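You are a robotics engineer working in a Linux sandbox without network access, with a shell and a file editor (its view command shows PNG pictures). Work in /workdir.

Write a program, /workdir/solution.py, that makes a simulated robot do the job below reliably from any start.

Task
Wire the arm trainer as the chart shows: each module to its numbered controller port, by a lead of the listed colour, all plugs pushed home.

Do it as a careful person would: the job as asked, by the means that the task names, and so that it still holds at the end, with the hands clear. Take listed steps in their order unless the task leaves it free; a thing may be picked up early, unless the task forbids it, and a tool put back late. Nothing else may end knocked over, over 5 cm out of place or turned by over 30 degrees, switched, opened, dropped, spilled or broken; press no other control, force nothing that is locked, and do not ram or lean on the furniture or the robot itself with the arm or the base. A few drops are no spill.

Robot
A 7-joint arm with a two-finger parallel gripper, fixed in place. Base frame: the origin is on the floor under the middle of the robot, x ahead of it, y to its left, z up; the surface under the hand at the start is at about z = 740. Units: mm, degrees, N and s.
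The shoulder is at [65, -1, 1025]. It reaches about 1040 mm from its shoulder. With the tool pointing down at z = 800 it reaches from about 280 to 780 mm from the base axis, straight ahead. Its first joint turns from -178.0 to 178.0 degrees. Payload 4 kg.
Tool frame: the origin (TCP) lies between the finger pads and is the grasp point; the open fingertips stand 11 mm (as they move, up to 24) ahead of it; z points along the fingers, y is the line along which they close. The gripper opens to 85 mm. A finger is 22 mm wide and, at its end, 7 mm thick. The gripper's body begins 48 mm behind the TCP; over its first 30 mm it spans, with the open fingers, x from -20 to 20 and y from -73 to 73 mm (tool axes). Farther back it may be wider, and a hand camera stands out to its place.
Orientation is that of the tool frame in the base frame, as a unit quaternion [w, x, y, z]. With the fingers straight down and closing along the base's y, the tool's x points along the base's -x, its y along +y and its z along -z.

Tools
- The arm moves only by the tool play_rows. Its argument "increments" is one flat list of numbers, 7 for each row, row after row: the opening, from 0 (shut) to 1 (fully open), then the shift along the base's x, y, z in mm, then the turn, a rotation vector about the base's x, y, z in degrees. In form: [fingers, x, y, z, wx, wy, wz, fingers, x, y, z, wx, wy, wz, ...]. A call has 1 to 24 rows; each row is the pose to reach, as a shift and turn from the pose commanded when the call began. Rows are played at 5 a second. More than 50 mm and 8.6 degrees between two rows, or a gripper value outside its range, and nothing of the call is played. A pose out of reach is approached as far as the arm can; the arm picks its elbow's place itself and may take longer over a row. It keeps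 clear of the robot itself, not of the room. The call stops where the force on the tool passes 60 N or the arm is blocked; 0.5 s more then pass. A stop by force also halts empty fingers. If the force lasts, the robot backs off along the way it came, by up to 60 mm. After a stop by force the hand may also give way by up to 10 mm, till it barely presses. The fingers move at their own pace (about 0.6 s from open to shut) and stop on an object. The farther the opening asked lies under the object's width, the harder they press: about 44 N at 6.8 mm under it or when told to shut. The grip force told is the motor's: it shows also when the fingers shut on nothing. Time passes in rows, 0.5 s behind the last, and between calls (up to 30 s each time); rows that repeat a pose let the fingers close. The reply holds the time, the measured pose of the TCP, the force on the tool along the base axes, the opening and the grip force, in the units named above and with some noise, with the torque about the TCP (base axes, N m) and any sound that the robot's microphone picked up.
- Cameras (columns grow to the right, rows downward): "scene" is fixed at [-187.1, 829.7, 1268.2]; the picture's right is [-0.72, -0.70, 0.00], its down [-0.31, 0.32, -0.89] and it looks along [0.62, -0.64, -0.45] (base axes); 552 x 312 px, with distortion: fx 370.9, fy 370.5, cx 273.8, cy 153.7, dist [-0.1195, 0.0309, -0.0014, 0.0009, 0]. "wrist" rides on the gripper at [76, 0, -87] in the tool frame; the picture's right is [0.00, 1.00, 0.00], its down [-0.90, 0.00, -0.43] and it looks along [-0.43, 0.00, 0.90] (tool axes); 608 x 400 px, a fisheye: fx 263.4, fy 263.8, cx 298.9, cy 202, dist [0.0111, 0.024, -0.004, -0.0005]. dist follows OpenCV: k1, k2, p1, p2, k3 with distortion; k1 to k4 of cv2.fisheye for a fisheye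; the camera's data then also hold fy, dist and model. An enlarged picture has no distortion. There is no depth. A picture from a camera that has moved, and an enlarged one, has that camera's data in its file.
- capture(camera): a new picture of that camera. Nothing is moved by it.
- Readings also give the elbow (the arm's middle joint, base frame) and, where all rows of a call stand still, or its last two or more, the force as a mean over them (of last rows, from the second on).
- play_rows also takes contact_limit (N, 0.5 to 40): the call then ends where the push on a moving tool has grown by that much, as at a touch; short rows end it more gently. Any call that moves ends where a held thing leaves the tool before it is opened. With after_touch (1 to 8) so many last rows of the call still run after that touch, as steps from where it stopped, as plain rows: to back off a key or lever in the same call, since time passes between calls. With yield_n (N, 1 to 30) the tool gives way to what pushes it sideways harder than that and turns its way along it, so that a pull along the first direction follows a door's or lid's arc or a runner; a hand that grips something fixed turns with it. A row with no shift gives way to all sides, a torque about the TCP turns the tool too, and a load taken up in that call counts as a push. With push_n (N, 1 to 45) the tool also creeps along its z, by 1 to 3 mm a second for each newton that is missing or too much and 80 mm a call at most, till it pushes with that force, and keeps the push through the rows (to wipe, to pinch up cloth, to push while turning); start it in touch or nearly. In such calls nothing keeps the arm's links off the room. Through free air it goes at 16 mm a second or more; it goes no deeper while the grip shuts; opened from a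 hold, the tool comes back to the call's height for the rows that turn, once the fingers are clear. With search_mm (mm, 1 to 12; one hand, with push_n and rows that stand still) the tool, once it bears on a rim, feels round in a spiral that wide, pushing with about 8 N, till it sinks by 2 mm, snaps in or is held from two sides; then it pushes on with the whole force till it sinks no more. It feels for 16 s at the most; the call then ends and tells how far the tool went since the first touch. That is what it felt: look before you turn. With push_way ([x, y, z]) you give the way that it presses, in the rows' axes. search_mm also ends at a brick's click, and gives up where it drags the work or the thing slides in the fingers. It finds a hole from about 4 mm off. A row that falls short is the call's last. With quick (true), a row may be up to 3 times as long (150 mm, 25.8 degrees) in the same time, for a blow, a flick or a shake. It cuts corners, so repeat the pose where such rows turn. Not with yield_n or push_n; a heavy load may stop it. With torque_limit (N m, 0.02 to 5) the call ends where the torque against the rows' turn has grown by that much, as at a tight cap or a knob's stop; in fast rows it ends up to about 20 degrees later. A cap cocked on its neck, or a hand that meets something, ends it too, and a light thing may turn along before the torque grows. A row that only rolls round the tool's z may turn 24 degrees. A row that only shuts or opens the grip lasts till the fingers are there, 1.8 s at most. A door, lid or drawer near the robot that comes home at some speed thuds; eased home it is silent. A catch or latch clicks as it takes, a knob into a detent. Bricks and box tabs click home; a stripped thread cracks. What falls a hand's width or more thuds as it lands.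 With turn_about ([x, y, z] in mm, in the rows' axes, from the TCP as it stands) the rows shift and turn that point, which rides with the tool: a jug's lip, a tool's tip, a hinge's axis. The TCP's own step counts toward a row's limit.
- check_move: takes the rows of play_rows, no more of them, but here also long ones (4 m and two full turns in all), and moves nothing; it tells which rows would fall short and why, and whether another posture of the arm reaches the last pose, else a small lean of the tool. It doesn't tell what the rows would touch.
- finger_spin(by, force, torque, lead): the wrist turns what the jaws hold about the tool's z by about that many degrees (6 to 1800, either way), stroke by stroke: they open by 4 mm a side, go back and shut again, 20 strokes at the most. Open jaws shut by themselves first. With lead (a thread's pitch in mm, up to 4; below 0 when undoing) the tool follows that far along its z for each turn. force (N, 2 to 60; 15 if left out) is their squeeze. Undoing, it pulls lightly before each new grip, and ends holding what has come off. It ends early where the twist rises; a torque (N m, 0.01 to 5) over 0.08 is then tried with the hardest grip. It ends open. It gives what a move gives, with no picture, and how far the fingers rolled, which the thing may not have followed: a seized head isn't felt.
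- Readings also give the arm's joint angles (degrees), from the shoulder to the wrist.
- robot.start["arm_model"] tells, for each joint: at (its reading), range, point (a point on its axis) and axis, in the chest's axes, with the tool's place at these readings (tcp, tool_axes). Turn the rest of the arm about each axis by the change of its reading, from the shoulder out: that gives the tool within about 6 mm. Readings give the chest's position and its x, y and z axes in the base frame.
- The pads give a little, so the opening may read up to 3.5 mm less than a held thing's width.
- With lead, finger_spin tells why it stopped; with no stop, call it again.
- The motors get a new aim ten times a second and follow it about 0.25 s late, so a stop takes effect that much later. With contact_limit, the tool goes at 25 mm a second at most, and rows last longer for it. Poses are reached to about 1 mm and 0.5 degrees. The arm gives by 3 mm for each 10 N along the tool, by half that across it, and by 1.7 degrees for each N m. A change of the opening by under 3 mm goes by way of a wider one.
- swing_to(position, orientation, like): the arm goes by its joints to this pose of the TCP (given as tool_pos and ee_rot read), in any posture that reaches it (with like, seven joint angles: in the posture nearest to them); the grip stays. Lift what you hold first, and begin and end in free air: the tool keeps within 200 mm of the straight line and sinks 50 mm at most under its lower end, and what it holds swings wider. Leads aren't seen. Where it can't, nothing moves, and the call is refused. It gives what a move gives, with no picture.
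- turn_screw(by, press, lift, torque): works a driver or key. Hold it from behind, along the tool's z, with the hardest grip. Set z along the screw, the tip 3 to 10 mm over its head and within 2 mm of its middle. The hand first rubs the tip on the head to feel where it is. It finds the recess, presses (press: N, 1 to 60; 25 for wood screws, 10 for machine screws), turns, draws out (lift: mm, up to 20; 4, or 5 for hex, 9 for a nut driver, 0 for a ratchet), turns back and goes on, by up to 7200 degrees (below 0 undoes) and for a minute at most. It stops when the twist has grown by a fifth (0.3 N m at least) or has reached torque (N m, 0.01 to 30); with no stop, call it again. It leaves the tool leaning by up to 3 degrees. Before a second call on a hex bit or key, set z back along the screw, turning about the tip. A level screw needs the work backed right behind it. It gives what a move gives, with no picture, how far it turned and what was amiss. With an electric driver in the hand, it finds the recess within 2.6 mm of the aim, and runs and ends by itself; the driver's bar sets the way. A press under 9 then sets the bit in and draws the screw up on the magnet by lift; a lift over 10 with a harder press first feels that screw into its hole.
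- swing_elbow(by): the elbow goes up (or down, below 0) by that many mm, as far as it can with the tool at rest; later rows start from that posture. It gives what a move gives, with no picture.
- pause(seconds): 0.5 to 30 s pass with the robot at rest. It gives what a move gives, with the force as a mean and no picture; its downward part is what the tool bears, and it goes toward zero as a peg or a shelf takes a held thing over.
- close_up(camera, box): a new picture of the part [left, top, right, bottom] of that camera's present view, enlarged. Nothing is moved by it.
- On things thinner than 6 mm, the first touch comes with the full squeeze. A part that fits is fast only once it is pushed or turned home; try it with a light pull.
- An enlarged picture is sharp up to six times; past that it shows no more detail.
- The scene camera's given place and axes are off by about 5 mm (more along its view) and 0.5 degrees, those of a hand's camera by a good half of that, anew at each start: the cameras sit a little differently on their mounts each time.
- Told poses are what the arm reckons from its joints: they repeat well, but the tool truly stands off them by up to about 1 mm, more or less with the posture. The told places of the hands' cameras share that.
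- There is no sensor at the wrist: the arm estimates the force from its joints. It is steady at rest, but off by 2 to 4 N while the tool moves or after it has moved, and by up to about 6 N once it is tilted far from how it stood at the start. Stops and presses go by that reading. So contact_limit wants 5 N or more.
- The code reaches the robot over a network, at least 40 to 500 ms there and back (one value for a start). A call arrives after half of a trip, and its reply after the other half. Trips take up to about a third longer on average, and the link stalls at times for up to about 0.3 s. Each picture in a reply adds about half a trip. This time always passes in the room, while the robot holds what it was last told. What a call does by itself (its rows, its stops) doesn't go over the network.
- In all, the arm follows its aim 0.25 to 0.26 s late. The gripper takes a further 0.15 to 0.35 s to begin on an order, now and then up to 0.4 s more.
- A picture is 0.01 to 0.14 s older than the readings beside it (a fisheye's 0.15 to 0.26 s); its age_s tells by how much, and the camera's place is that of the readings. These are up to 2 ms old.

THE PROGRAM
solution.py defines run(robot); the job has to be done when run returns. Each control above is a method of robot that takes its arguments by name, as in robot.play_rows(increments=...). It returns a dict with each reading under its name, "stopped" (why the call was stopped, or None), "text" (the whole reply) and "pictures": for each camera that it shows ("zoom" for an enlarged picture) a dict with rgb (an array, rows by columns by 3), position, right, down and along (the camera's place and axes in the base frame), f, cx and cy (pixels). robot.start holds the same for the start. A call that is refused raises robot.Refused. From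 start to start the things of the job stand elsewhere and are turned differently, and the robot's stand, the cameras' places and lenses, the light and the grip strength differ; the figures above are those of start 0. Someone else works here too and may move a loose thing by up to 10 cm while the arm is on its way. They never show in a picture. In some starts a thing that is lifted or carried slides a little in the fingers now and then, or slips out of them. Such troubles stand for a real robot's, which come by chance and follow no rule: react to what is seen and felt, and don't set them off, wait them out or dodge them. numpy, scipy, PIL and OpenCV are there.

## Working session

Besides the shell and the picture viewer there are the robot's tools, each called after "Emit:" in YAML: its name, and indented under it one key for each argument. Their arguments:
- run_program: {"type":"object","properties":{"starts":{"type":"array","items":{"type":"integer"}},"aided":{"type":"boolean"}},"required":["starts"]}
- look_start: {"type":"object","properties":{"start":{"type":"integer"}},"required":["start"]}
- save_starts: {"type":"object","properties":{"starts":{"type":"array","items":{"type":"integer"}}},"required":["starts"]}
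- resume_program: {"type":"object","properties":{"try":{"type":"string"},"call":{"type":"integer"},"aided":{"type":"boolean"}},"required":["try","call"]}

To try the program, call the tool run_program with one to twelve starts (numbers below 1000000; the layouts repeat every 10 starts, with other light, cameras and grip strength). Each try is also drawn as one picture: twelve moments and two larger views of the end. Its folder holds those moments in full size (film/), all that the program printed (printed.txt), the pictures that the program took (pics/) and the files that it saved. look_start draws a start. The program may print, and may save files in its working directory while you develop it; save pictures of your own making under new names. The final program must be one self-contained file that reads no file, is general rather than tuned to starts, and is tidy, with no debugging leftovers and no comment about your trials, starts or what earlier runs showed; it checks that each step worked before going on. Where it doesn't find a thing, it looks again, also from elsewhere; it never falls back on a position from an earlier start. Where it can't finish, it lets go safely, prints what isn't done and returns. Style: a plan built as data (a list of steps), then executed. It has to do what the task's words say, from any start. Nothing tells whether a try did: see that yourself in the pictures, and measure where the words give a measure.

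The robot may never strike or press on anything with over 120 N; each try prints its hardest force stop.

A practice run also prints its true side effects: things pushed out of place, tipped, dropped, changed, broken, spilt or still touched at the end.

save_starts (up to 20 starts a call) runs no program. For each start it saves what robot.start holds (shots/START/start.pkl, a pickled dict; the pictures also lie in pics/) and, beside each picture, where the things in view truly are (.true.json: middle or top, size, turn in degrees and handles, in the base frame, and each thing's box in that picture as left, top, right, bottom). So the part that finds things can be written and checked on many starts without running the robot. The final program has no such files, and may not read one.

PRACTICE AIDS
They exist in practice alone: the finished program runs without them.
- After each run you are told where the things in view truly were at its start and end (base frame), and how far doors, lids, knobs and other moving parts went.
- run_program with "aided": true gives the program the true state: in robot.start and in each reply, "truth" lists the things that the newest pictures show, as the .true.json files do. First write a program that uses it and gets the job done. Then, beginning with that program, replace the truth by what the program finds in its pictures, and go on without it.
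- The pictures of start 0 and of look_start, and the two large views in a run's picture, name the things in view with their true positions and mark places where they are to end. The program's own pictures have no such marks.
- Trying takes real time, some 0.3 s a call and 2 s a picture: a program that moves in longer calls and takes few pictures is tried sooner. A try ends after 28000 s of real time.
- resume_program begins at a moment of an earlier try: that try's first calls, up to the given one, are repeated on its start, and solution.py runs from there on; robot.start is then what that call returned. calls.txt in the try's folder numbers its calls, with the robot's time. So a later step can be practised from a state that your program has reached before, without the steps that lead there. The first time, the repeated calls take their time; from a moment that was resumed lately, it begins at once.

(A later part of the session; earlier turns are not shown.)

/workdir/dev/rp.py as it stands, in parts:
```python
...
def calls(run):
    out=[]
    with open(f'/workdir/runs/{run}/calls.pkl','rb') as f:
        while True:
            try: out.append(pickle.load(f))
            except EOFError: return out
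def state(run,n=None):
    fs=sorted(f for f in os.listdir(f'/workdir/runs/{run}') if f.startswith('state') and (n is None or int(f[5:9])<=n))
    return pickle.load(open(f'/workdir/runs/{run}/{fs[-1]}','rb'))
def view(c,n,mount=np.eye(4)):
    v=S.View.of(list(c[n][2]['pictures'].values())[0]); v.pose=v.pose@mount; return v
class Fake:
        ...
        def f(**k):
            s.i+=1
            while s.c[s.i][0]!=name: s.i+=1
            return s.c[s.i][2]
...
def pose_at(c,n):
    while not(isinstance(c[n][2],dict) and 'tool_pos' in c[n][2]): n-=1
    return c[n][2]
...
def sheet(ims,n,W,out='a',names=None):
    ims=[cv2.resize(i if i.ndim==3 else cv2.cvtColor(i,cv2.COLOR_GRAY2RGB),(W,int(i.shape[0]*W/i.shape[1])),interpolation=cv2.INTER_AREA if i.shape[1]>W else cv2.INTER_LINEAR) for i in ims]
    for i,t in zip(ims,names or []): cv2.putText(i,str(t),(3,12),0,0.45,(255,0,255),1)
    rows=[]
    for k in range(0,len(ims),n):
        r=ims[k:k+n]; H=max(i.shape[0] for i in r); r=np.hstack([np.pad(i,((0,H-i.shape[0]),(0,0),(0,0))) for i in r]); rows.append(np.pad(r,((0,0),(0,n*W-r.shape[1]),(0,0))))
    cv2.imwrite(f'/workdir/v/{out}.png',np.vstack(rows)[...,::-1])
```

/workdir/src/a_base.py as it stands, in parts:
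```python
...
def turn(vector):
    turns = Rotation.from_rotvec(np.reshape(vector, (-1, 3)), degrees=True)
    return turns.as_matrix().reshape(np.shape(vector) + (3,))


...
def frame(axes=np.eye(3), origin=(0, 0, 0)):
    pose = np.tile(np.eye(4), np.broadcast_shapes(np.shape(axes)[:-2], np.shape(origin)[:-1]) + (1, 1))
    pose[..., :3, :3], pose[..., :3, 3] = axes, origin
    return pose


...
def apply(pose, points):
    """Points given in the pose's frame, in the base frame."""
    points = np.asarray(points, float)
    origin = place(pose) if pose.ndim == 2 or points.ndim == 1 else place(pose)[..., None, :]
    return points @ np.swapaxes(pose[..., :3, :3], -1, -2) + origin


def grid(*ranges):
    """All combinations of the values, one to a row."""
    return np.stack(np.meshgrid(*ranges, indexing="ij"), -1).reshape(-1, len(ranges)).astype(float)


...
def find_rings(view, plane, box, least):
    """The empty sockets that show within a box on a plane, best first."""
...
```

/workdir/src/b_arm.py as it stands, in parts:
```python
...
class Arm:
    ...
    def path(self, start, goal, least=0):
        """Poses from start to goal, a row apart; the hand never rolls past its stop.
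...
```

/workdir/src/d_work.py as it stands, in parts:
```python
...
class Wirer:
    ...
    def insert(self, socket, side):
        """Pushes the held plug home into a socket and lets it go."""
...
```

```bash
cd /workdir; cat > dev/t.py <<'E'
import sys,re,glob; sys.path.insert(0,'/workdir/dev')
from rp import *
from scipy.optimize import least_squares
LAY=np.vstack([S.grid((-76,-38,0,38,76),(-21,21),(0,)),S.grid((-135,-25,85,195),(-107,123),(0,)),S.grid((-135,195),(8,),(0,))])
for run in ['011_start23']+[f'012_start{s}' for s in (21,22,23,27)]:
    c=calls(run); st=state(run,30); deck=st['home']
    ns=[n for n in range(1,14) if c[n][0]=='close_up']
    print(run)
    for a in range(0,len(ns),2):
        obs=[]
        for n in ns[a:a+2]:
            v=view(c,n)
            for r in S.find_rings(v,deck,(-260,260,-200,200),0.72):
                d=norm(S.apply(deck,LAY)-r,axis=1)
                if d.min()<16: obs.append((d.argmin(),inv(v.pose),S.apply(inv(v.pose),r)))
        idx=np.array([o[0] for o in obs]); T=np.array([o[1] for o in obs]); seen=np.array([o[2] for o in obs])
        def res(x):
            M=S.frame(S.turn(x[3:6]),x[:3]); loc=S.apply(inv(M)@T,S.apply(deck,LAY[idx]-[0,0,.7])[:,None])[:,0]
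            return (loc[:,:2]-seen[:,:2]/seen[:,2:]*loc[:,2:]).ravel()
        r=least_squares(res,np.zeros(6),loss='soft_l1',f_scale=0.2)
        print('  ',len(obs),r.x,'rms',np.sqrt((r.fun**2).mean()).round(2),abs(r.fun).max().round(2),np.round(pose_at(c,ns[a])['joint angles']))
E
python dev/t.py
```

```text
011_start23
   30 [ 3.52  1.64 -5.4   0.05  0.13  0.2 ] rms 0.1 0.17 [  3.  52.  25.  46. -44. 103. 125.]
   29 [ 3.4   1.43 -5.93  0.08  0.14  0.27] rms 0.08 0.32 [ 43.  22.  49.  97. -36.  60.  64.]
   31 [ 3.46  1.4  -5.85 -0.01  0.14  0.26] rms 0.11 0.32 [ 96.  47.  89. 102. -35.  54. -26.]
   22 [ 3.72  2.11 -5.14  0.1   0.14  0.16] rms 0.1 0.23 [104.  -7. 131. 130. -60.  48. 117.]
012_start21
   30 [ 1.25 -0.82  1.61  0.04 -0.42 -0.41] rms 0.08 0.16 [-21.  47. -44.  66.   1.  80.  96.]
   29 [-0.52 -1.41  1.95 -0.02 -0.19 -0.36] rms 0.06 0.14 [ -4.  13. -28. 103.  -2.  46.  23.]
   31 [-0.9   0.67  1.47  0.27 -0.12 -0.3 ] rms 0.09 0.18 [ 72.  24.  21.  98.  25.  57. -92.]
   22 [ 1.28 -0.61  1.89  0.01 -0.43 -0.43] rms 0.08 0.18 [ 80. -37.  62. 143.  34.  14.   4.]
012_start22
   31 [-0.97  0.04  8.76  0.2  -0.04 -0.39] rms 0.04 0.1 [  8.  50.  26.  50. -45. 100. 123.]
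   30 [-0.63  0.33  8.01  0.28  0.01 -0.3 ] rms 0.06 0.38 [ 50.  21.  50.  98. -36.  57.  59.]
   31 [-0.34  1.35  7.87  0.35 -0.15 -0.39] rms 0.06 0.14 [ 97.  48.  87.  98. -32.  57. -33.]
   22 [ 0.4   1.43  7.2   0.19 -0.02 -0.26] rms 0.05 0.12 [ 88. -36.  78. 134.  10.  16.  38.]
012_start23
   30 [ 2.95  1.62 -5.59  0.02  0.16  0.56] rms 0.07 0.15 [  3.  52.  26.  45. -44. 103. 124.]
   29 [ 3.36  1.73 -5.69  0.12  0.11  0.62] rms 0.15 0.58 [ 43.  21.  49.  98. -37.  59.  65.]
   31 [ 2.77  1.84 -5.64  0.07  0.19  0.62] rms 0.03 0.08 [ 96.  47.  90. 102. -35.  54. -26.]
   22 [ 2.35  1.25 -6.16  0.01  0.22  0.51] rms 0.11 0.26 [ 85. -38.  83. 130.   4.  22.  50.]
012_start27
   29 [ 1.82  3.42 -2.02  0.37 -0.04 -0.19] rms 0.37 0.86 [-10.  55. -15.  40. -16.  97. 109.]
   29 [ 1.17  3.72 -2.    0.36  0.09 -0.27] rms 0.03 0.1 [  8.  19.   0.  94. -15.  51.  44.]
   31 [ 2.27  4.12 -2.18  0.4  -0.08 -0.27] rms 0.08 0.19 [ 84.  33.  61.  98.  -5.  48. -55.]
   22 [ 2.96  4.66 -0.93  0.43 -0.08 -0.34] rms 0.11 0.26 [  5.   6.  32. 129. -69.  52. 119.]
```

```bash
cd /workdir; for s in 26 24; do grep -B3 "didn't get where\|was refused" runs/012_start$s/log.txt | grep -v "fit near\|blob" | cut -c1-190 | head -44; echo; done
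```

```text
[23] STEP row 1 of the chart (orange lead) [[-25.0, 123.0, -0.0], [-76.0, 21.0, -0.0]] [[275.0, 163.0, -24.0], [275.0, 125.0, -24.0]]
[24]   .. play_rows 14 t 42.50 real 62 p [851.6, 102.6, 888.7] F [-1.4, 0.2, -1.5] o 29.60 q [175, -79, 93, 48, 113, 84, -74] out of reach, approached as far as the arm can: row 12 (row 12: 
[24] SWING [859.01, 101.3, 844.25] from [851.6, 102.6, 888.7] [175.1, -79.1, 93.4, 47.6, 112.6, 84.5, -73.8]
[24] TROUBLE the arm didn't get where it should
--
[283]   .. play_rows 24 t 457.90 real 1004 p [934.5, -23.7, 1198.1] F [-1.8, 0.0, -0.6] o 12.00 q [7, 60, 71, 2, -50, 70, -23] out of reach, approached as far as the arm can: row 14 (row 14:
[283] SWING [1038.11, 9.05, 1198.76] from [934.5, -23.7, 1198.1] [6.9, 59.6, 71.0, 2.4, -49.9, 69.8, -22.7]
[284] REFUSED swing_to it found no way there; nothing moved
[284] TROUBLE swing_to was refused: it found no way there; nothing moved
--
[309]   .. play_rows 24 t 499.60 real 1091 p [979.7, -8.6, 1198.9] F [-1.4, 0.2, -0.6] o 12.00 q [-3, 62, -11, 3, 3, 56, 8] out of reach, approached as far as the arm can: row 15 (row 15: jo
[309] SWING [1034.88, 9.33, 1199.43] from [979.7, -8.6, 1198.9] [-3.1, 62.0, -11.3, 3.1, 3.3, 56.1, 8.2]
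[310] REFUSED swing_to it found no way there; nothing moved
[310] TROUBLE swing_to was refused: it found no way there; nothing moved
--
[335]   .. play_rows 24 t 540.80 real 1168 p [986.7, -9.1, 1197.1] F [-1.6, 1.0, -0.7] o 12.00 q [1, 61, 12, 6, -9, 53, -3] out of reach, approached as far as the arm can: row 15 (row 15: jo
[335] SWING [1022.16, 11.2, 1197.79] from [986.7, -9.1, 1197.1] [0.9, 61.1, 12.0, 5.8, -8.8, 53.0, -2.6]
[336] REFUSED swing_to it found no way there; nothing moved
[336] TROUBLE swing_to was refused: it found no way there; nothing moved
--
[361]   .. play_rows 24 t 583.90 real 1255 p [987.0, -4.4, 1197.8] F [-1.6, -0.1, -1.6] o 12.00 q [0, 62, 27, 3, -28, 55, 2] out of reach, approached as far as the arm can: row 15 (row 15: j
[361] SWING [1022.88, 11.81, 1197.94] from [987.0, -4.4, 1197.8] [0.2, 62.1, 27.4, 2.8, -28.2, 55.2, 1.6]
[362] REFUSED swing_to it found no way there; nothing moved
[362] TROUBLE swing_to was refused: it found no way there; nothing moved
--
[366]   .. play_rows 2 t 592.90 real 1279 p [944.6, 43.3, 781.9] F [-0.9, 0.8, -0.2] o 25.30 q [3, 70, -2, 61, -26, -8, 25]
[367]   .. play_rows 4 t 595.10 real 1281 p [942.8, 43.6, 884.3] F [-0.9, 0.9, -1.0] o 25.30 q [7, 60, 8, 62, -30, 3, 22]
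[367] SWING [944.6, 43.3, 891.9] from [942.8, 43.6, 884.3] [7.0, 60.5, 7.5, 62.4, -29.9, 2.8, 22.4]
[367] TROUBLE in letting go the arm didn't get where it should
--
[388]   .. play_rows 24 t 630.20 real 1340 p [987.6, 34.8, 1195.0] F [-1.4, -0.1, -0.8] o 12.00 q [4, 62, 28, 3, -26, 55, -2] out of reach, approached as far as the arm can: row 11 (row 11: 
[388] SWING [1038.45, 8.11, 1196.15] from [987.6, 34.8, 1195.0] [3.6, 62.1, 27.8, 3.3, -25.5, 54.8, -1.8]
[389] REFUSED swing_to it found no way there; nothing moved
[389] TROUBLE swing_to was refused: it found no way there; nothing moved
--
[402] pick yellow [391.35, 143.83, -18.33] head 45.40 grasp 0 7.66 6.86 7.69 24.49 pitch 16.70
[403]   .. play_rows 4 t 659.00 real 1385 p [986.3, 7.7, 810.2] F [-0.5, 0.4, 1.7] o 25.30 q [4, 77, 20, 30, -28, 31, 12]
[403] SWING [983.4, 6.82, 798.66] from [986.3, 7.7, 810.2] [4.5, 77.0, 19.6, 29.7, -28.3, 31.4, 11.7]
[403] TROUBLE the arm didn't get where it should
--
[411] pick yellow [391.84, 143.45, -19.95] head 45.31 grasp 0 7.30 6.50 6.04 22.61 pitch 16.32
[412]   .. play_rows 5 t 680.00 real 1407 p [986.8, 6.3, 807.5] F [-1.5, 0.1, 1.2] o 25.30 q [4, 77, 18, 30, -27, 30, 12]
[412] SWING [983.73, 6.37, 796.95] from [986.8, 6.3, 807.5] [3.9, 77.0, 17.7, 30.3, -27.0, 30.4, 12.2]
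[412] TROUBLE the arm didn't get where it should

[141]    truth laid rise -5.36 [24.0, -5.0, 8.0] 79
[142]   .. play_rows 16 t 272.40 real 592 p [644.1, 141.9, 896.5] F [-1.2, 0.3, -1.2] o 11.90 q [175, -75, 89, 70, 97, 112, 47] out of reach, approached as far as the arm can: row 13 (row 13
[142] SWING [646.36, 145.46, 838.32] from [644.1, 141.9, 896.5] [175.4, -75.3, 89.2, 69.9, 96.8, 112.4, 46.7]
[142] TROUBLE the arm didn't get where it should
--
[143] put at [34.05, 11.43, 6.0] head -30.15
[144]   .. play_rows 24 t 275.90 real 601 p [643.2, 139.8, 920.9] F [0.6, 0.8, -2.7] o 11.90 q [175, -69, 97, 68, 88, 108, 48] out of reach, approached as far as the arm can: row 2 (row 2: j
[144] SWING [612.02, 168.21, 818.07] from [643.2, 139.8, 920.9] [175.4, -68.7, 96.6, 68.3, 88.3, 107.7, 48.0]
[144] TROUBLE in letting go the arm didn't get where it should
--
[289]   .. play_rows 24 t 562.50 real 1242 p [979.3, -17.5, 1196.3] F [-0.7, 0.3, -2.8] o 11.90 q [3, 62, 33, 2, -19, 58, -14] out of reach, approached as far as the arm can: row 20 (row 20:
[289] SWING [990.53, -15.03, 1198.0] from [979.3, -17.5, 1196.3] [3.4, 62.4, 33.0, 1.6, -18.9, 58.1, -14.4]
[290] REFUSED swing_to it found no way there; nothing moved
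[290] TROUBLE swing_to was refused: it found no way there; nothing moved
```

```bash
cd /workdir; grep -B14 -A3 "a move was stopped" runs/012_start22/log.txt | grep -v "fit near\|blob" | cut -c1-220; grep -n "passed" runs/012_start22/log.txt | cut -c1-260
```

```text
[430] pick yellow [-48.13, -24.03, 12.19] head 149.07 grasp 5 0.05 0.00 8.07 24.13 pitch 10.46
[431]   .. play_rows 5 t 782.60 real 1672 p [539.9, 226.3, 827.3] F [-1.8, -0.7, 1.1] o 24.80 q [12, 53, 18, 86, -59, 74, 142]
[432]   .. play_rows 4 t 784.20 real 1675 p [539.9, 226.7, 811.5] F [-1.2, -1.0, 1.1] o 24.80 q [12, 54, 17, 87, -60, 73, 143]
[433]   .. play_rows 2 t 786.00 real 1680 p [539.7, 226.8, 811.3] F [-1.2, -0.2, 1.2] o 11.90 q [12, 54, 17, 87, -60, 73, 143]
[434] held tip [14.45, -2.51, 49.53] angle 39.99 1.06
[435]    TRUE [-1.5, -4.57, -1.53] tilt 85 est 84.41 force 34.80
[436]   .. play_rows 3 t 788.70 real 1693 p [539.8, 226.7, 872.0] F [-2.5, 0.2, 0.6] o 11.90 q [12, 49, 18, 86, -57, 78, 138]
[436] side 250 want 166.24 13.20
[436] loop [147.08, 157.35, -0.0] 0.68 0.68
[437]   .. play_rows 24 t 794.40 real 1723 p [794.6, 238.8, 878.2] F [-6.9, -0.4, -1.5] o 12.20 q [14, 68, 38, 39, -76, 79, -61]
[438]   .. play_rows 6 t 796.40 real 1736 p [838.8, 241.2, 880.1] F [-8.3, -1.2, -1.4] o 12.90 q [12, 74, 41, 25, -78, 78, -100]
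[439]   .. play_rows 6 t 797.90 real 1744 p [-289.0, -529.9, 322.9] F [-46.9, 3.8, -11.7] o 0.00 q [-90, 119, 43, 52, -101, -2, -71] stopped in row 2: the force on the tool passed its limit at 569 N (the readings are fro
[439] TROUBLE a move was stopped: stopped in row 2: the force on the tool passed its limit at 569 N (the readings are from after the stop); the commanded pose is now the measured one
[440]   .. play_rows 2 t 799.70 real 1749 p [343.1, -733.9, 982.7] F [7.0, -0.6, 16.1] o 0.00 q [-34, 74, 90, 91, -134, 68, -60] stopped in row 1: the force on the tool passed its limit at 68 N (the readings are from af
[441]   .. play_rows 2 t 805.70 real 1757 p [339.4, -731.0, 970.0] F [1.1, 0.4, -0.8] o 0.00 q [-34, 74, 90, 91, -133, 68, -60]
[441] SWING [343.1, -733.9, 982.7] from [339.4, -731.0, 970.0] [-34.4, 74.5, 89.8, 91.4, -132.8, 68.0, -60.3]
871:[439]   .. play_rows 6 t 797.90 real 1744 p [-289.0, -529.9, 322.9] F [-46.9, 3.8, -11.7] o 0.00 q [-90, 119, 43, 52, -101, -2, -71] stopped in row 2: the force on the tool passed its limit at 569 N (the readings are from a
872:[439] TROUBLE a move was stopped: stopped in row 2: the force on the tool passed its limit at 569 N (the readings are from after the stop); the commanded pose is now the measured one
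873:[440]   .. play_rows 2 t 799.70 real 1749 p [343.1, -733.9, 982.7] F [7.0, -0.6, 16.1] o 0.00 q [-34, 74, 90, 91, -134, 68, -60] stopped in row 1: the force on the tool passed its limit at 68 N (the readings are from af
```

```bash
cd /workdir; python - <<'E'
import sys; sys.path.insert(0,'/workdir/dev')
from rp import *
c=calls('012_start28'); print(c[0][2]['arm_model']['range'])
E
grep -h "truth lifted\|truth over\|truth low\|truth laid" runs/012_start24/log.txt runs/012_start25/log.txt | cut -c1-150 | sed 's/\.0//g' | head -64
```

```text
[[-175.0, 175.0], [-126.0, 126.0], [-175.0, 175.0], [2.0, 145.0], [-175.0, 175.0], [-117.0, 117.0], [-175.0, 175.0]]
[34]    truth lifted rise 20.17 [5, 5, 31] 4 [7, 5, 31] 4 [7, 5, 31] 4
[38]    truth over rise 34.77 [-7, 20, 28] 7 [-4, 16, 28] 5 [-1, 14, 27] 5
[42]    truth low rise 35.17 [10, 2, 28] 2 [10, 2, 28] 2 [10, 2, 28] 2
[44]    truth laid rise 34.70 [6, -9, 9] 75
[66]    truth lifted rise -4.29 [17, -6, 43] 34 [18, -6, 43] 34 [18, -6, 43] 34
[70]    truth over rise -4.52 [29, 2, 43] 32 [25, -1, 43] 33 [22, -2, 43] 33
[74]    truth low rise -4.38 [21, -6, 43] 34 [21, -6, 43] 34 [21, -6, 43] 34
[76]    truth laid rise -4.21 [36, -6, 8] 98
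[130]    truth lifted rise 9.62 [27, 2, 25] 1 [25, 2, 24] 1 [25, 2, 24] 1
[135]    truth over rise -5.36 [11, -27, 23] 5 [11, -19, 22] 4 [11, -13, 22] 3
[139]    truth low rise -4.85 [11, 1, 22] 2 [11, 1, 22] 2 [11, 1, 22] 2
[141]    truth laid rise -5.36 [24, -5, 8] 79
[165]    truth lifted rise -11.87 [16, -3, 32] 33 [16, -3, 32] 33 [16, -3, 32] 33
[169]    truth over rise -11.60 [33, 9, 33] 29 [30, 6, 33] 30 [28, 3, 33] 31
[173]    truth low rise -11.78 [25, -3, 32] 32 [25, -3, 32] 32 [25, -3, 32] 32
[175]    truth laid rise -11.64 [29, 4, 8] 98
[257]    truth lifted rise 29.80 [11, 6, 32] 3 [11, 6, 32] 3 [11, 6, 32] 3
[261]    truth over rise 44.55 [-9, 17, 27] 7 [-5, 14, 27] 5 [-2, 12, 27] 5
[265]    truth low rise 44.55 [10, 6, 27] 2 [10, 6, 27] 2 [10, 6, 27] 2
[267]    truth laid rise 44.51 [5, -4, 9] 79
[288]    truth lifted rise -5.38 [24, 4, 51] 44 [24, 4, 51] 44 [24, 4, 51] 44
[314]    truth lifted rise -9.73 [16, -12, 51] 40 [16, -12, 51] 40 [16, -12, 51] 40
[318]    truth over rise -101 [24, -11, 51] 42 [21, -11, 51] 41 [20, -12, 51] 41
[322]    truth low rise -9.50 [13, -13, 54] 40 [13, -13, 54] 40 [13, -13, 54] 40
[324]    truth laid rise -9.51 [59, -38, 6] 90
[397]    truth lifted rise -10.11 [9, -13, 41] 23 [9, -13, 41] 23 [9, -13, 41] 23
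[401]    truth over rise -10.57 [31, -3, 40] 28 [25, -6, 40] 26 [21, -9, 39] 25
[405]    truth low rise -10.15 [10, -16, 41] 22 [10, -16, 41] 22 [10, -16, 41] 22
[407]    truth laid rise -10.31 [21, -29, 11] 64
[459]    truth lifted rise -5.55 [29, 2, 26] 1 [27, 3, 26] 1 [26, 2, 26] 1
[463]    truth over rise -5.30 [6, 16, 24] 6 [9, 12, 24] 5 [11, 9, 24] 4
[467]    truth low rise -5.52 [18, 1, 23] 2 [18, 1, 23] 2 [18, 1, 23] 2
[469]    truth laid rise -4.96 [30, 11, 8] 76
[50]    truth lifted rise 20.13 [11, 7, 33] 4 [11, 7, 33] 4 [11, 7, 33] 4
[55]    truth over rise 4.72 [7, -28, 33] 7 [9, -19, 33] 5 [10, -13, 32] 4
[59]    truth low rise 5.23 [15, 2, 33] 2 [15, 2, 33] 2 [15, 2, 33] 2
[61]    truth laid rise 4.98 [17, -17, 10] 67
[82]    truth lifted rise -5.43 [19, -30, 39] 3 [18, -27, 39] 3 [17, -26, 39] 3
[86]    truth over rise -50 [25, -18, 38] 1 [21, -19, 38] 1 [19, -18, 38] 2
[90]    truth low rise -50 [15, -20, 38] 2 [15, -20, 38] 2 [15, -20, 38] 2
[92]    truth laid rise -5.50 [55, -30, 10] 69
[167]    truth lifted rise 2.29 [2, -19, 57] 45 [2, -19, 57] 45 [2, -19, 57] 45
[171]    truth over rise 2.29 [-2, -21, 57] 45 [-2, -21, 57] 45 [-2, -21, 57] 45
[175]    truth low rise 1.84 [1, -24, 57] 44 [1, -24, 57] 44 [1, -24, 57] 44
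[177]    truth laid rise 1.91 [42, -49, 6] 90
[251]    truth lifted rise -5.63 [19, 4, 28] 4 [19, 4, 27] 3 [19, 4, 27] 3
[256]    truth over rise -5.29 [18, -25, 25] 5 [18, -19, 25] 4 [17, -13, 25] 3
[260]    truth low rise -5.48 [18, 1, 25] 2 [18, 1, 25] 2 [18, 1, 25] 2
[262]    truth laid rise -5.48 [32, -3, 9] 78
[288]    truth lifted rise -9.62 [18, 2, 23] 0 [15, 3, 22] 1 [14, 3, 22] 1
[292]    truth over rise -9.77 [16, 1, 23] 0 [13, 2, 23] 1 [12, 2, 23] 1
[296]    truth low rise -9.37 [10, 2, 23] 2 [10, 2, 23] 2 [10, 2, 23] 2
[298]    truth laid rise -9.59 [23, -3, 8] 79
[364]    truth lifted rise -5.19 [14, 5, 27] 4 [17, 5, 27] 4 [17, 4, 27] 4
[368]    truth over rise -4.96 [10, 15, 25] 5 [13, 12, 25] 5 [14, 10, 25] 4
[372]    truth low rise -5.53 [23, 3, 26] 2 [23, 3, 26] 2 [23, 3, 26] 2
[374]    truth laid rise -4.97 [23, -8, 7] 82
[488]    truth lifted rise -9.67 [5, -25, 34] 2 [5, -25, 34] 2 [5, -25, 34] 2
[492]    truth over rise -9.93 [8, -24, 32] 1 [8, -24, 32] 1 [8, -24, 32] 1
[496]    truth low rise -9.98 [4, -26, 32] 2 [4, -26, 32] 2 [4, -26, 32] 2
[498]    truth laid rise -9.62 [-9, -26, 10] 70
[525]    truth lifted rise -3.76 [-3, -16, 32] 5 [-1, -18, 32] 5 [0, -20, 32] 4
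[529]    truth over rise -3.76 [-3, -22, 33] 4 [-1, -21, 33] 4 [-1, -21, 33] 4
[533]    truth low rise -3.75 [2, -25, 33] 3 [2, -25, 33] 3 [2, -25, 33] 3
```

```bash
cd /workdir; cat > dev/tops.py <<'E'
import sys,glob; sys.path.insert(0,'/workdir/dev')
from rp import *
run=sys.argv[1]; lo,hi=(int(a) for a in sys.argv[2:4]); n=int(sys.argv[4]) if len(sys.argv)>4 else 3
fs=[f for f in sorted(glob.glob(f'/workdir/runs/{run}/top*.jpg')) if lo<=int(f[-8:-4])<=hi]
sheet([cv2.imread(f)[:,60:-60,::-1] for f in fs],n,1800//n,names=[f[-8:-4] for f in fs]); print(len(fs))
E
python dev/tops.py 012_start24 20 520
```

```text
18
```

View /workdir/v/a.png

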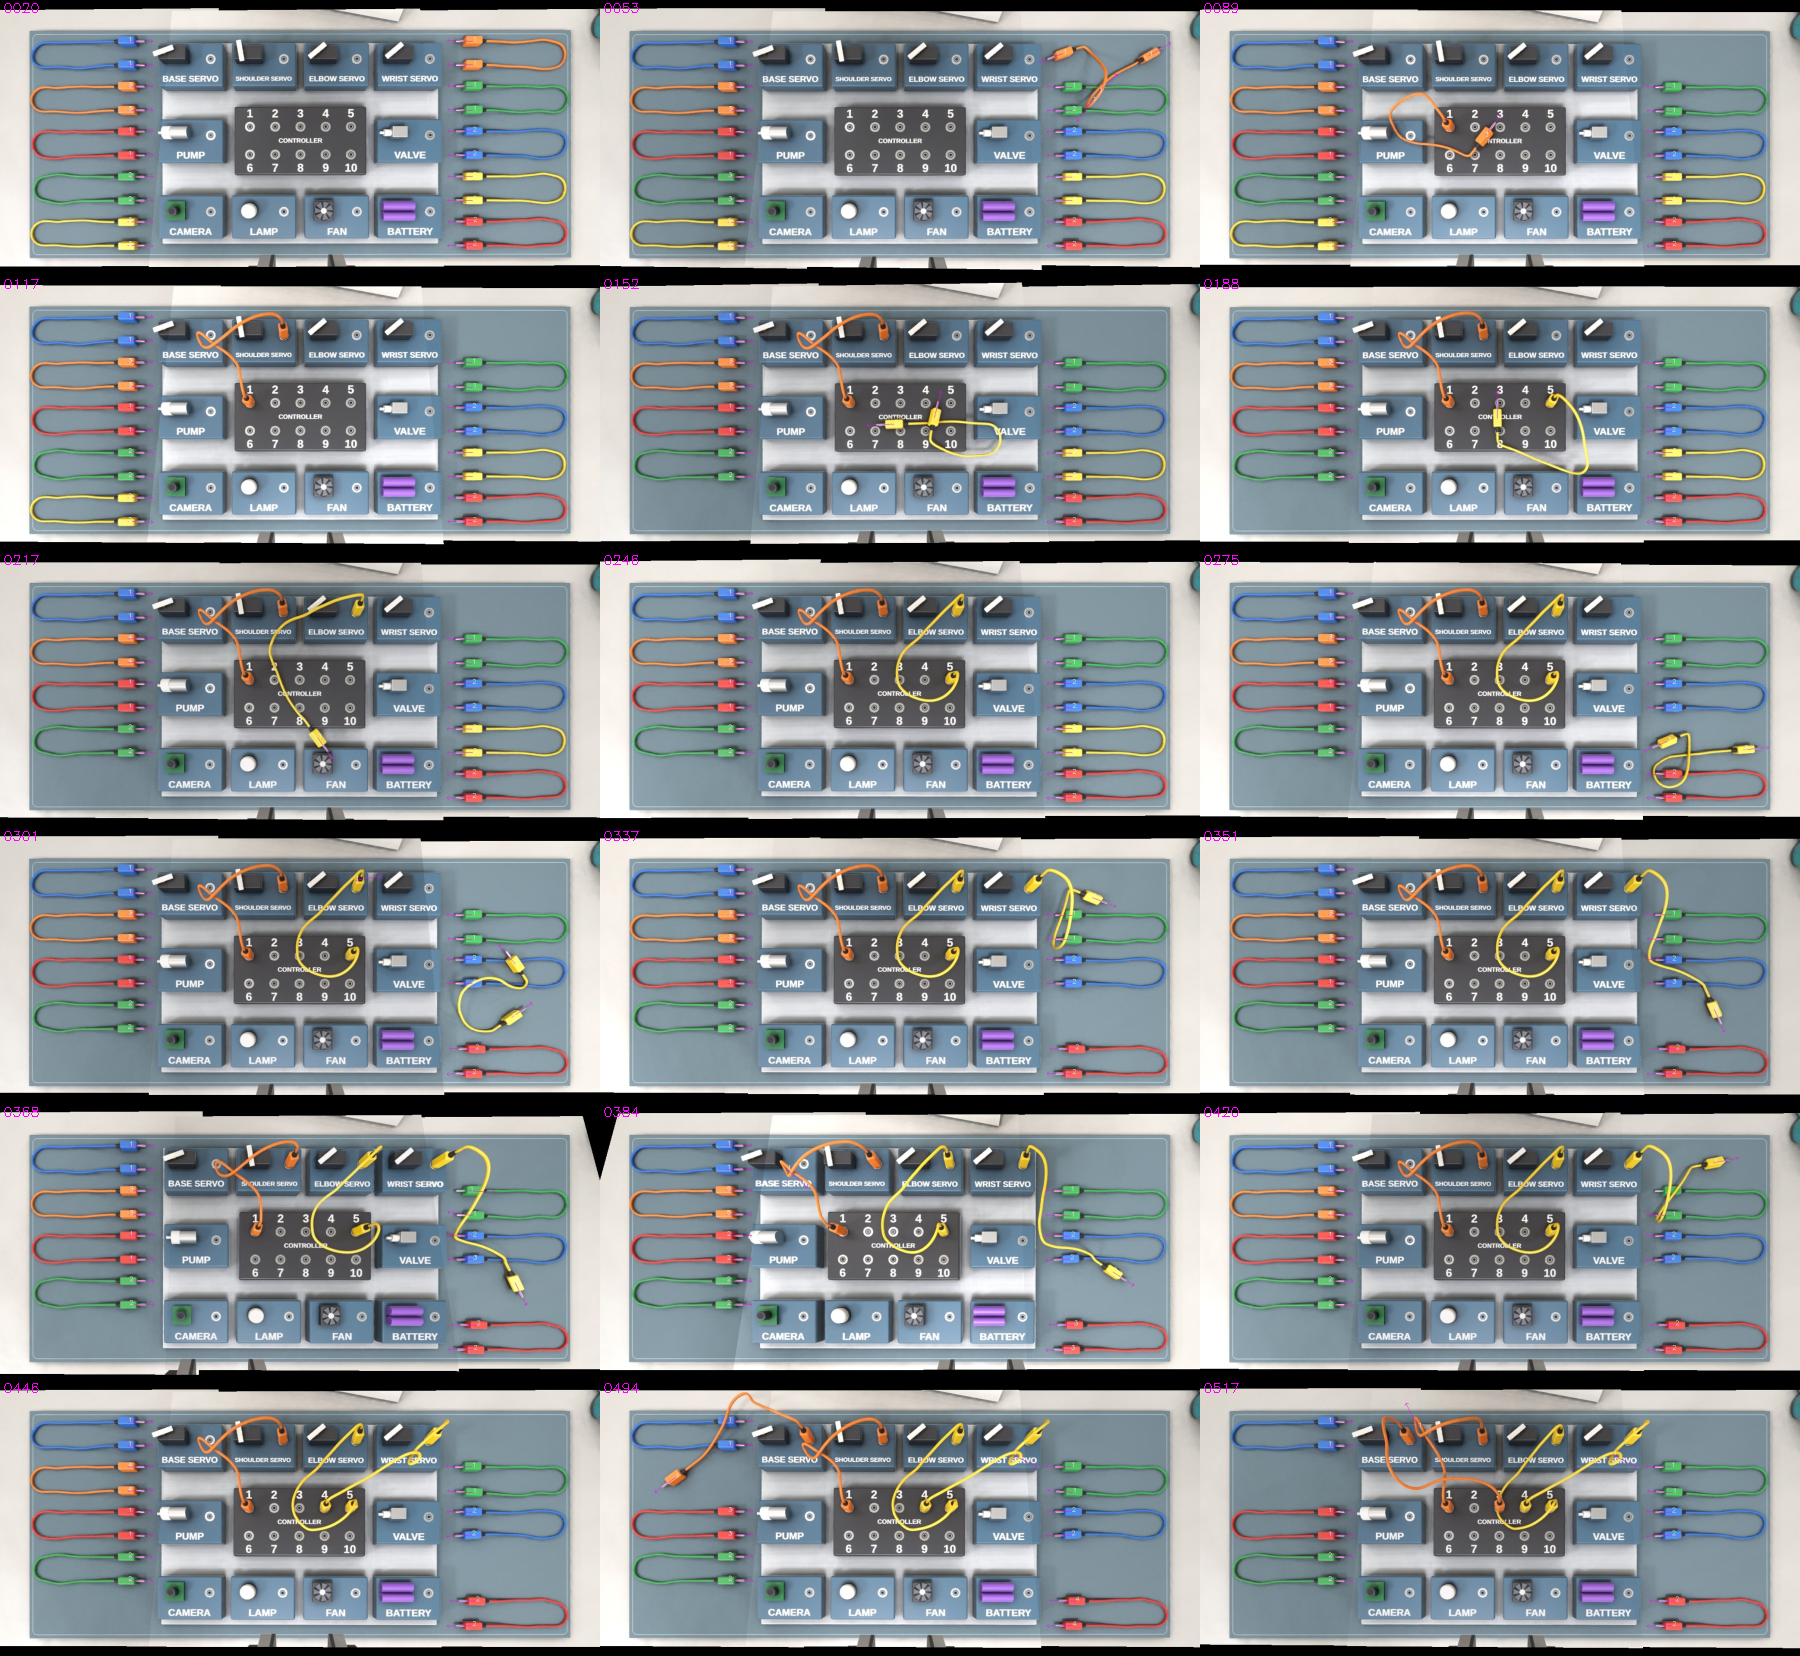

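```bash
cd /workdir; for s in 21 22 23 24 25 27; do echo == $s; grep "\] pick\|OPENING\|TROUBLE\|STEP" runs/012_start$s/log.txt | awk '/\] pick/{p=$0;o=""} /OPENING/{o=o" "$3} /TROUBLE/{ if ($0~/alone|landed|can.t get at|isn.t where/) {split(p,a," "); print a[1],a[3],a[4],a[5],a[6],"g",a[10],a[11],"pitch",a[16],o,"->",$1,$5,$6,$7}}' | head -9; done
```

```text
== 21
[450] orange [-64.54, -25.42, 13.06] g 15 4.56 pitch 0.57  0.00 0.00 -> [458] didn't close on
[466] orange [-62.98, -22.19, 13.18] g 15 4.54 pitch 0.46  0.00 0.00 -> [474] didn't close on
[483] orange [-63.8, -24.01, 13.66] g 15 4.03 pitch 0.77  0.00 0.00 -> [491] didn't close on
[499] orange [-62.47, -24.15, 13.21] g 15 4.46 pitch 0.56  0.00 0.00 -> [507] didn't close on
[1137] yellow [1.02, 22.98, 15.47] g 5 0.33 pitch 12.06  0.00 0.00 -> [1145] didn't close on
== 22
[133] orange [61.7, 17.53, 8.8] g 9 6.40 pitch 0.45  17.10 5.90 -> [141] didn't close on
[458] yellow [117.13, -43.58, -1.7] g 101 67.16 pitch -18.94  3.50 6.30 -> [466] didn't close on
[475] yellow [117.19, -44.0, -2.42] g 101 71.65 pitch -21.46  6.60 6.60 -> [483] didn't close on
[475] yellow [117.19, -44.0, -2.42] g 101 71.65 pitch -21.46  6.60 6.60 -> [492] can't get at
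[475] yellow [117.19, -44.0, -2.42] g 101 71.65 pitch -21.46  6.60 6.60 -> [508] can't get at
[516] yellow [112.79, -43.27, -3.14] g 115 63.19 pitch -20.21  6.60 6.60 -> [524] didn't close on
[516] yellow [112.79, -43.27, -3.14] g 115 63.19 pitch -20.21  6.60 6.60 -> [532] can't get at
[540] yellow [246.24, -109.57, -22.15] g 83 48.36 pitch -3.39  6.60 6.60 -> [548] didn't close on
[556] yellow [245.67, -111.58, -22.61] g 83 48.62 pitch -3.81  6.60 6.60 -> [564] didn't close on
== 23
     g   pitch   -> [33] can't get at
     g   pitch   -> [41] can't get at
     g   pitch   -> [49] can't get at
     g   pitch   -> [57] can't get at
     g   pitch   -> [65] can't get at
     g   pitch   -> [73] can't get at
     g   pitch   -> [81] can't get at
     g   pitch   -> [89] can't get at
     g   pitch   -> [97] can't get at
== 24
[353] yellow [342.56, -57.79, -21.53] g 91 46.56 pitch 0.33  17.10 0.00 -> [361] didn't close on
[370] yellow [340.74, -53.58, -20.77] g 14 50.10 pitch 0.74  17.10 0.00 -> [378] didn't close on
== 25
     g   pitch   -> [33] can't get at
[849] orange [-317.88, 91.53, -24.0] g 34 42.00 pitch -0.00  -> [851] landed on something
[859] orange [-317.27, 91.02, -24.0] g 34 42.00 pitch -0.00  -> [861] landed on something
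[859] orange [-317.27, 91.02, -24.0] g 34 42.00 pitch -0.00  8.00 8.00 -> [877] didn't close on
[885] orange [-317.74, 91.24, -24.0] g 34 42.00 pitch -0.00  -> [887] landed on something
[895] orange [-317.77, 91.64, -24.0] g 34 42.00 pitch -0.00  -> [897] landed on something
[905] orange [-317.29, 91.22, -24.0] g 34 42.00 pitch -0.00  -> [907] landed on something
[915] yellow [274.41, -54.39, -24.81] g 76 44.53 pitch 1.03  -> [917] landed on something
[925] yellow [275.03, -54.62, -25.44] g 76 47.70 pitch 1.06  -> [927] landed on something
== 27
[1461] orange [-331.35, 86.59, -15.25] g 5 -2.95 pitch 1.13  0.00 0.00 -> [1469] didn't close on
[1478] orange [-322.16, 87.95, -17.04] g 7 2.11 pitch 0.78  0.00 0.00 -> [1487] didn't close on
[1495] orange [-338.98, 102.46, -20.2] g 16 8.11 pitch 5.97  -> [1497] landed on something
[1495] orange [-338.98, 102.46, -20.2] g 16 8.11 pitch 5.97  -> [1505] plug isn't where
[1513] orange [-325.32, 90.4, -18.3] g 5 0.05 pitch 0.39  0.00 0.00 -> [1522] didn't close on
[1513] orange [-325.32, 90.4, -18.3] g 5 0.05 pitch 0.39  0.00 0.00 -> [1530] plug isn't where
[1513] orange [-325.32, 90.4, -18.3] g 5 0.05 pitch 0.39  0.00 0.00 -> [1538] plug isn't where
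[1513] orange [-325.32, 90.4, -18.3] g 5 0.05 pitch 0.39  0.00 0.00 -> [1546] plug isn't where
[1554] orange [-324.73, 86.79, -17.64] g 5 0.05 pitch -0.09  0.00 0.00 -> [1563] didn't close on
```

```bash
cd /workdir; grep -A3 "^\[849\] pick\|^\[915\] pick" runs/012_start25/log.txt | cut -c1-250; grep -A3 "^\[1495\] pick" runs/012_start27/log.txt | cut -c1-250;  cat > dev/t.py <<'E'
import sys,re,glob; sys.path.insert(0,'/workdir/dev')
from rp import *
c=calls('012_start22'); c5=calls('012_start25')
fs=sorted(glob.glob('/workdir/runs/012_start22/top*.jpg')); f=[f for f in fs if int(f[-8:-4])<430]
print(f[-2:])
sheet([cv2.imread(g)[...,::-1] for g in f[-2:]]+[view(c,430).rgb,view(c5,849).rgb,view(c5,915).rgb,view(calls('012_start28'),22+1).rgb],3,600)
E
python dev/t.py
```

```text
[849] pick orange [-317.88, 91.53, -24.0] head -147.66 grasp 34 42.00 0.00 1.00 36.80 pitch -0.00
[850]   .. play_rows 3 t 1509.10 real 3514 p [374.5, 475.4, 790.5] F [1.3, -1.1, 0.6] o 7.60 q [44, 53, -24, 78, 24, 54, 95]
[851]   .. play_rows 4 t 1510.70 real 3517 p [375.4, 475.5, 784.9] F [0.8, -2.0, 2.1] o 7.60 q [44, 53, -24, 78, 24, 54, 95] stopped in row 4: the force on the tool changed by as much as was asked; the commanded pos
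[851] TROUBLE the fingers landed on something
--
[915] pick yellow [274.41, -54.39, -24.81] head 179.95 grasp 76 44.53 0.00 -0.01 29.79 pitch 1.03
[916]   .. play_rows 3 t 1675.50 real 3810 p [697.1, -42.9, 790.8] F [0.6, -1.2, 0.9] o 8.40 q [2, 58, 12, 60, -11, 62, -34]
[917]   .. play_rows 5 t 1677.20 real 3812 p [697.9, -42.8, 785.1] F [-0.3, -0.3, 1.9] o 8.40 q [2, 59, 12, 60, -11, 62, -34] stopped in row 4: the force on the tool changed by as much as was asked; the commanded pos
[917] TROUBLE the fingers landed on something
[1495] pick orange [-338.98, 102.46, -20.2] head -158.15 grasp 16 8.11 0.00 5.12 18.62 pitch 5.97
[1496]   .. play_rows 23 t 2067.60 real 4518 p [453.2, 492.2, 795.8] F [-1.5, -0.8, 0.3] o 29.60 q [23, 73, -35, 48, -4, 75, 109]
[1497]   .. play_rows 4 t 2069.40 real 4521 p [453.0, 493.5, 788.3] F [-0.6, -1.1, 1.2] o 29.20 q [23, 73, -35, 48, -4, 74, 110] stopped in row 4: the force on the tool changed by as much as was asked; the commanded pos
[1497] TROUBLE the fingers landed on something
['/workdir/runs/012_start22/top0405.jpg', '/workdir/runs/012_start22/top0428.jpg']
```

View /workdir/v/a.png

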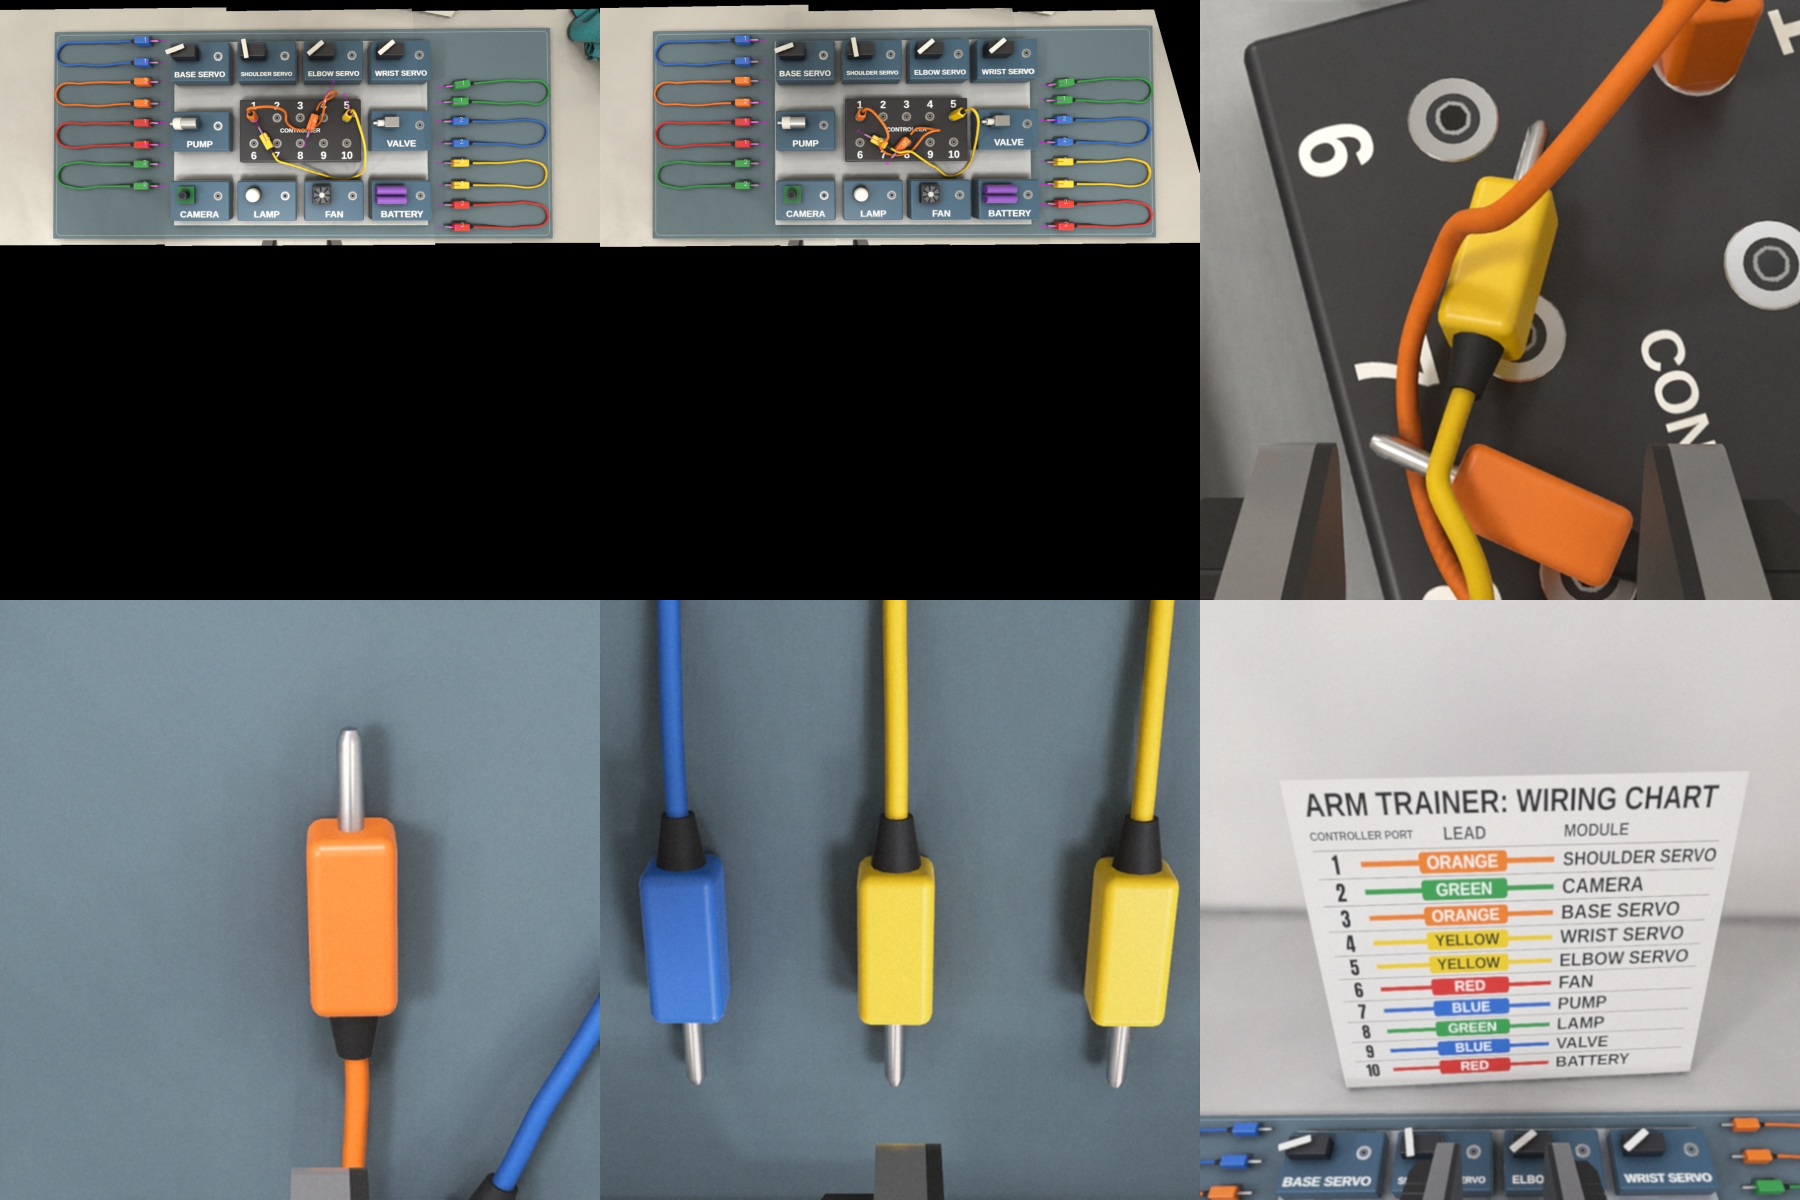

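```bash
cd /workdir; awk '/ o [0-9]/{n=split($0,a," o "); split(a[2],b," "); if (b[1]>7 && b[1]<9 && !f) {f=NR}} {L[NR]=$0} END{for(i=f-22;i<f+6;i++) print L[i]}' runs/012_start25/log.txt | grep -v blob | cut -c1-230
```

```text
[828]   .. play_rows 17 t 1458.50 real 3404 p [394.6, 489.5, 854.3] F [1.4, -0.3, 1.3] o 24.80 q [44, 51, -25, 68, 21, 65, 82]
[829] fit near [-0.23, -1.66, 0.0] [0.0, 0.0, 0.27] 0.89 far [-0.03, -2.15, 0.3] [-6.64, 10.63, 1.69] 1.13
[829] pick orange [-313.01, 117.58, -23.7] head -164.06 grasp 15 10.51 0.00 2.75 9.76 pitch 10.71
[830]   .. play_rows 8 t 1462.00 real 3409 p [407.9, 484.7, 795.3] F [0.7, 0.2, 1.2] o 24.80 q [24, 69, -39, 57, 4, 71, 106]
[831]   .. play_rows 5 t 1463.90 real 3453 p [407.1, 485.7, 778.7] F [1.8, 0.0, 1.5] o 24.80 q [24, 71, -39, 57, 5, 70, 106]
[832]   .. play_rows 2 t 1465.90 real 3457 p [407.0, 485.6, 779.2] F [0.9, -1.3, 2.0] o 12.00 q [24, 71, -39, 57, 5, 70, 106]
[833] fit near [1.2, 0.47, -0.15] [-0.04, -0.14, -0.07] 1.09 far [1.22, 0.54, -0.35] [-0.29, -0.44, 0.08] 1.10
[833] held tip [17.16, -0.44, 45.35] angle 45.18 1.09
[834]    TRUE [10.36, 23.64, 2.06] tilt 90 est 79.44 force 34.90
[835]   .. play_rows 3 t 1469.00 real 3468 p [410.0, 485.8, 783.8] F [2.3, 0.3, 2.1] o 6.80 q [24, 70, -39, 57, 4, 70, 106] stopped in row 1: the held thing left the tool; the commanded pose is now the measured one
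[835] TROUBLE a move was stopped: stopped in row 1: the held thing left the tool; the commanded pose is now the measured one
[836]   .. play_rows 5 t 1470.90 real 3471 p [409.6, 485.2, 807.7] F [1.3, -0.1, 0.5] o 6.80 q [24, 68, -40, 57, 4, 72, 105]
[836] put at [18.0, 12.22, 6.0] head -30.77
[837]   .. play_rows 24 t 1476.70 real 3477 p [512.5, 283.7, 889.7] F [0.5, 0.1, 0.3] o 6.80 q [50, 52, 17, 62, 7, 85, -49]
[838]   .. play_rows 12 t 1480.00 real 3481 p [554.7, 200.9, 820.6] F [0.6, 0.6, 1.1] o 7.20 q [62, 64, 40, 72, 6, 69, -113]
[839]   .. play_rows 4 t 1481.70 real 3483 p [555.1, 201.4, 807.6] F [-0.4, 0.6, 1.5] o 7.20 q [62, 65, 40, 72, 6, 68, -114]
[840]   .. play_rows 2 t 1487.70 real 3487 p [555.0, 201.4, 807.9] F [-0.2, 0.2, 0.8] o 7.20 q [62, 65, 40, 72, 6, 68, -114]
[841]   .. play_rows 4 t 1489.50 real 3489 p [554.6, 200.8, 918.6] F [0.6, 0.8, 0.4] o 7.20 q [63, 56, 42, 70, 9, 78, -108]
[842]   .. play_rows 2 t 1490.70 real 3490 p [554.7, 200.9, 918.2] F [0.9, 0.9, 0.6] o 7.20 q [63, 56, 42, 70, 9, 78, -108]
[843]   .. play_rows 2 t 1492.00 real 3491 p [554.8, 200.6, 940.5] F [0.3, 1.2, -0.1] o 7.60 q [63, 54, 43, 68, 9, 80, -107]
```

```bash
cd /workdir; cat > dev/t.py <<'E'
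import sys,re,glob; sys.path.insert(0,'/workdir/dev')
from rp import *
c=calls('012_start25')
fs=sorted(glob.glob('/workdir/runs/012_start25/top*.jpg')); f=[g for g in fs if int(g[-8:-4])<829][-1:]+[g for g in fs if int(g[-8:-4])>829][:1]
ims=[cv2.imread(g)[:,:500,::-1] for g in f]+[view(c,829).rgb,view(c,833).rgb,view(c,834).rgb,list(c[831][2]['pictures'].values())[0]['rgb'] if c[831][2].get('pictures') else view(c,849).rgb]
sheet(ims,3,520)
print(c[835][2]['text'][:900])
E
python dev/t.py
```

```text
t: 1469.0
tool_pos: [410.0, 485.8, 783.8]
ee_rot: [-0.286, 0.235, 0.926, 0.072]
force: [2.3, 0.3, 2.1]
torque: [-0.06, 0.18, 0.01]
opening: 6.8
finger_force: 13.0
joint angles: [23.9, 70.4, -39.2, 56.9, 4.5, 70.4, 106.3]
elbow: [423.9, 153.9, 1169.9]
joints allow a turn about the tool's z of: [310.0, -90.0]
chest position: [0.1, 0.1, 1024.9]
chest axes: [[1.0, 0.0, 0.0], [0.0, 1.0, 0.0], [0.0, 0.0, 1.0]]
stopped in row 1: the held thing left the tool; the commanded pose is now the measured one
```

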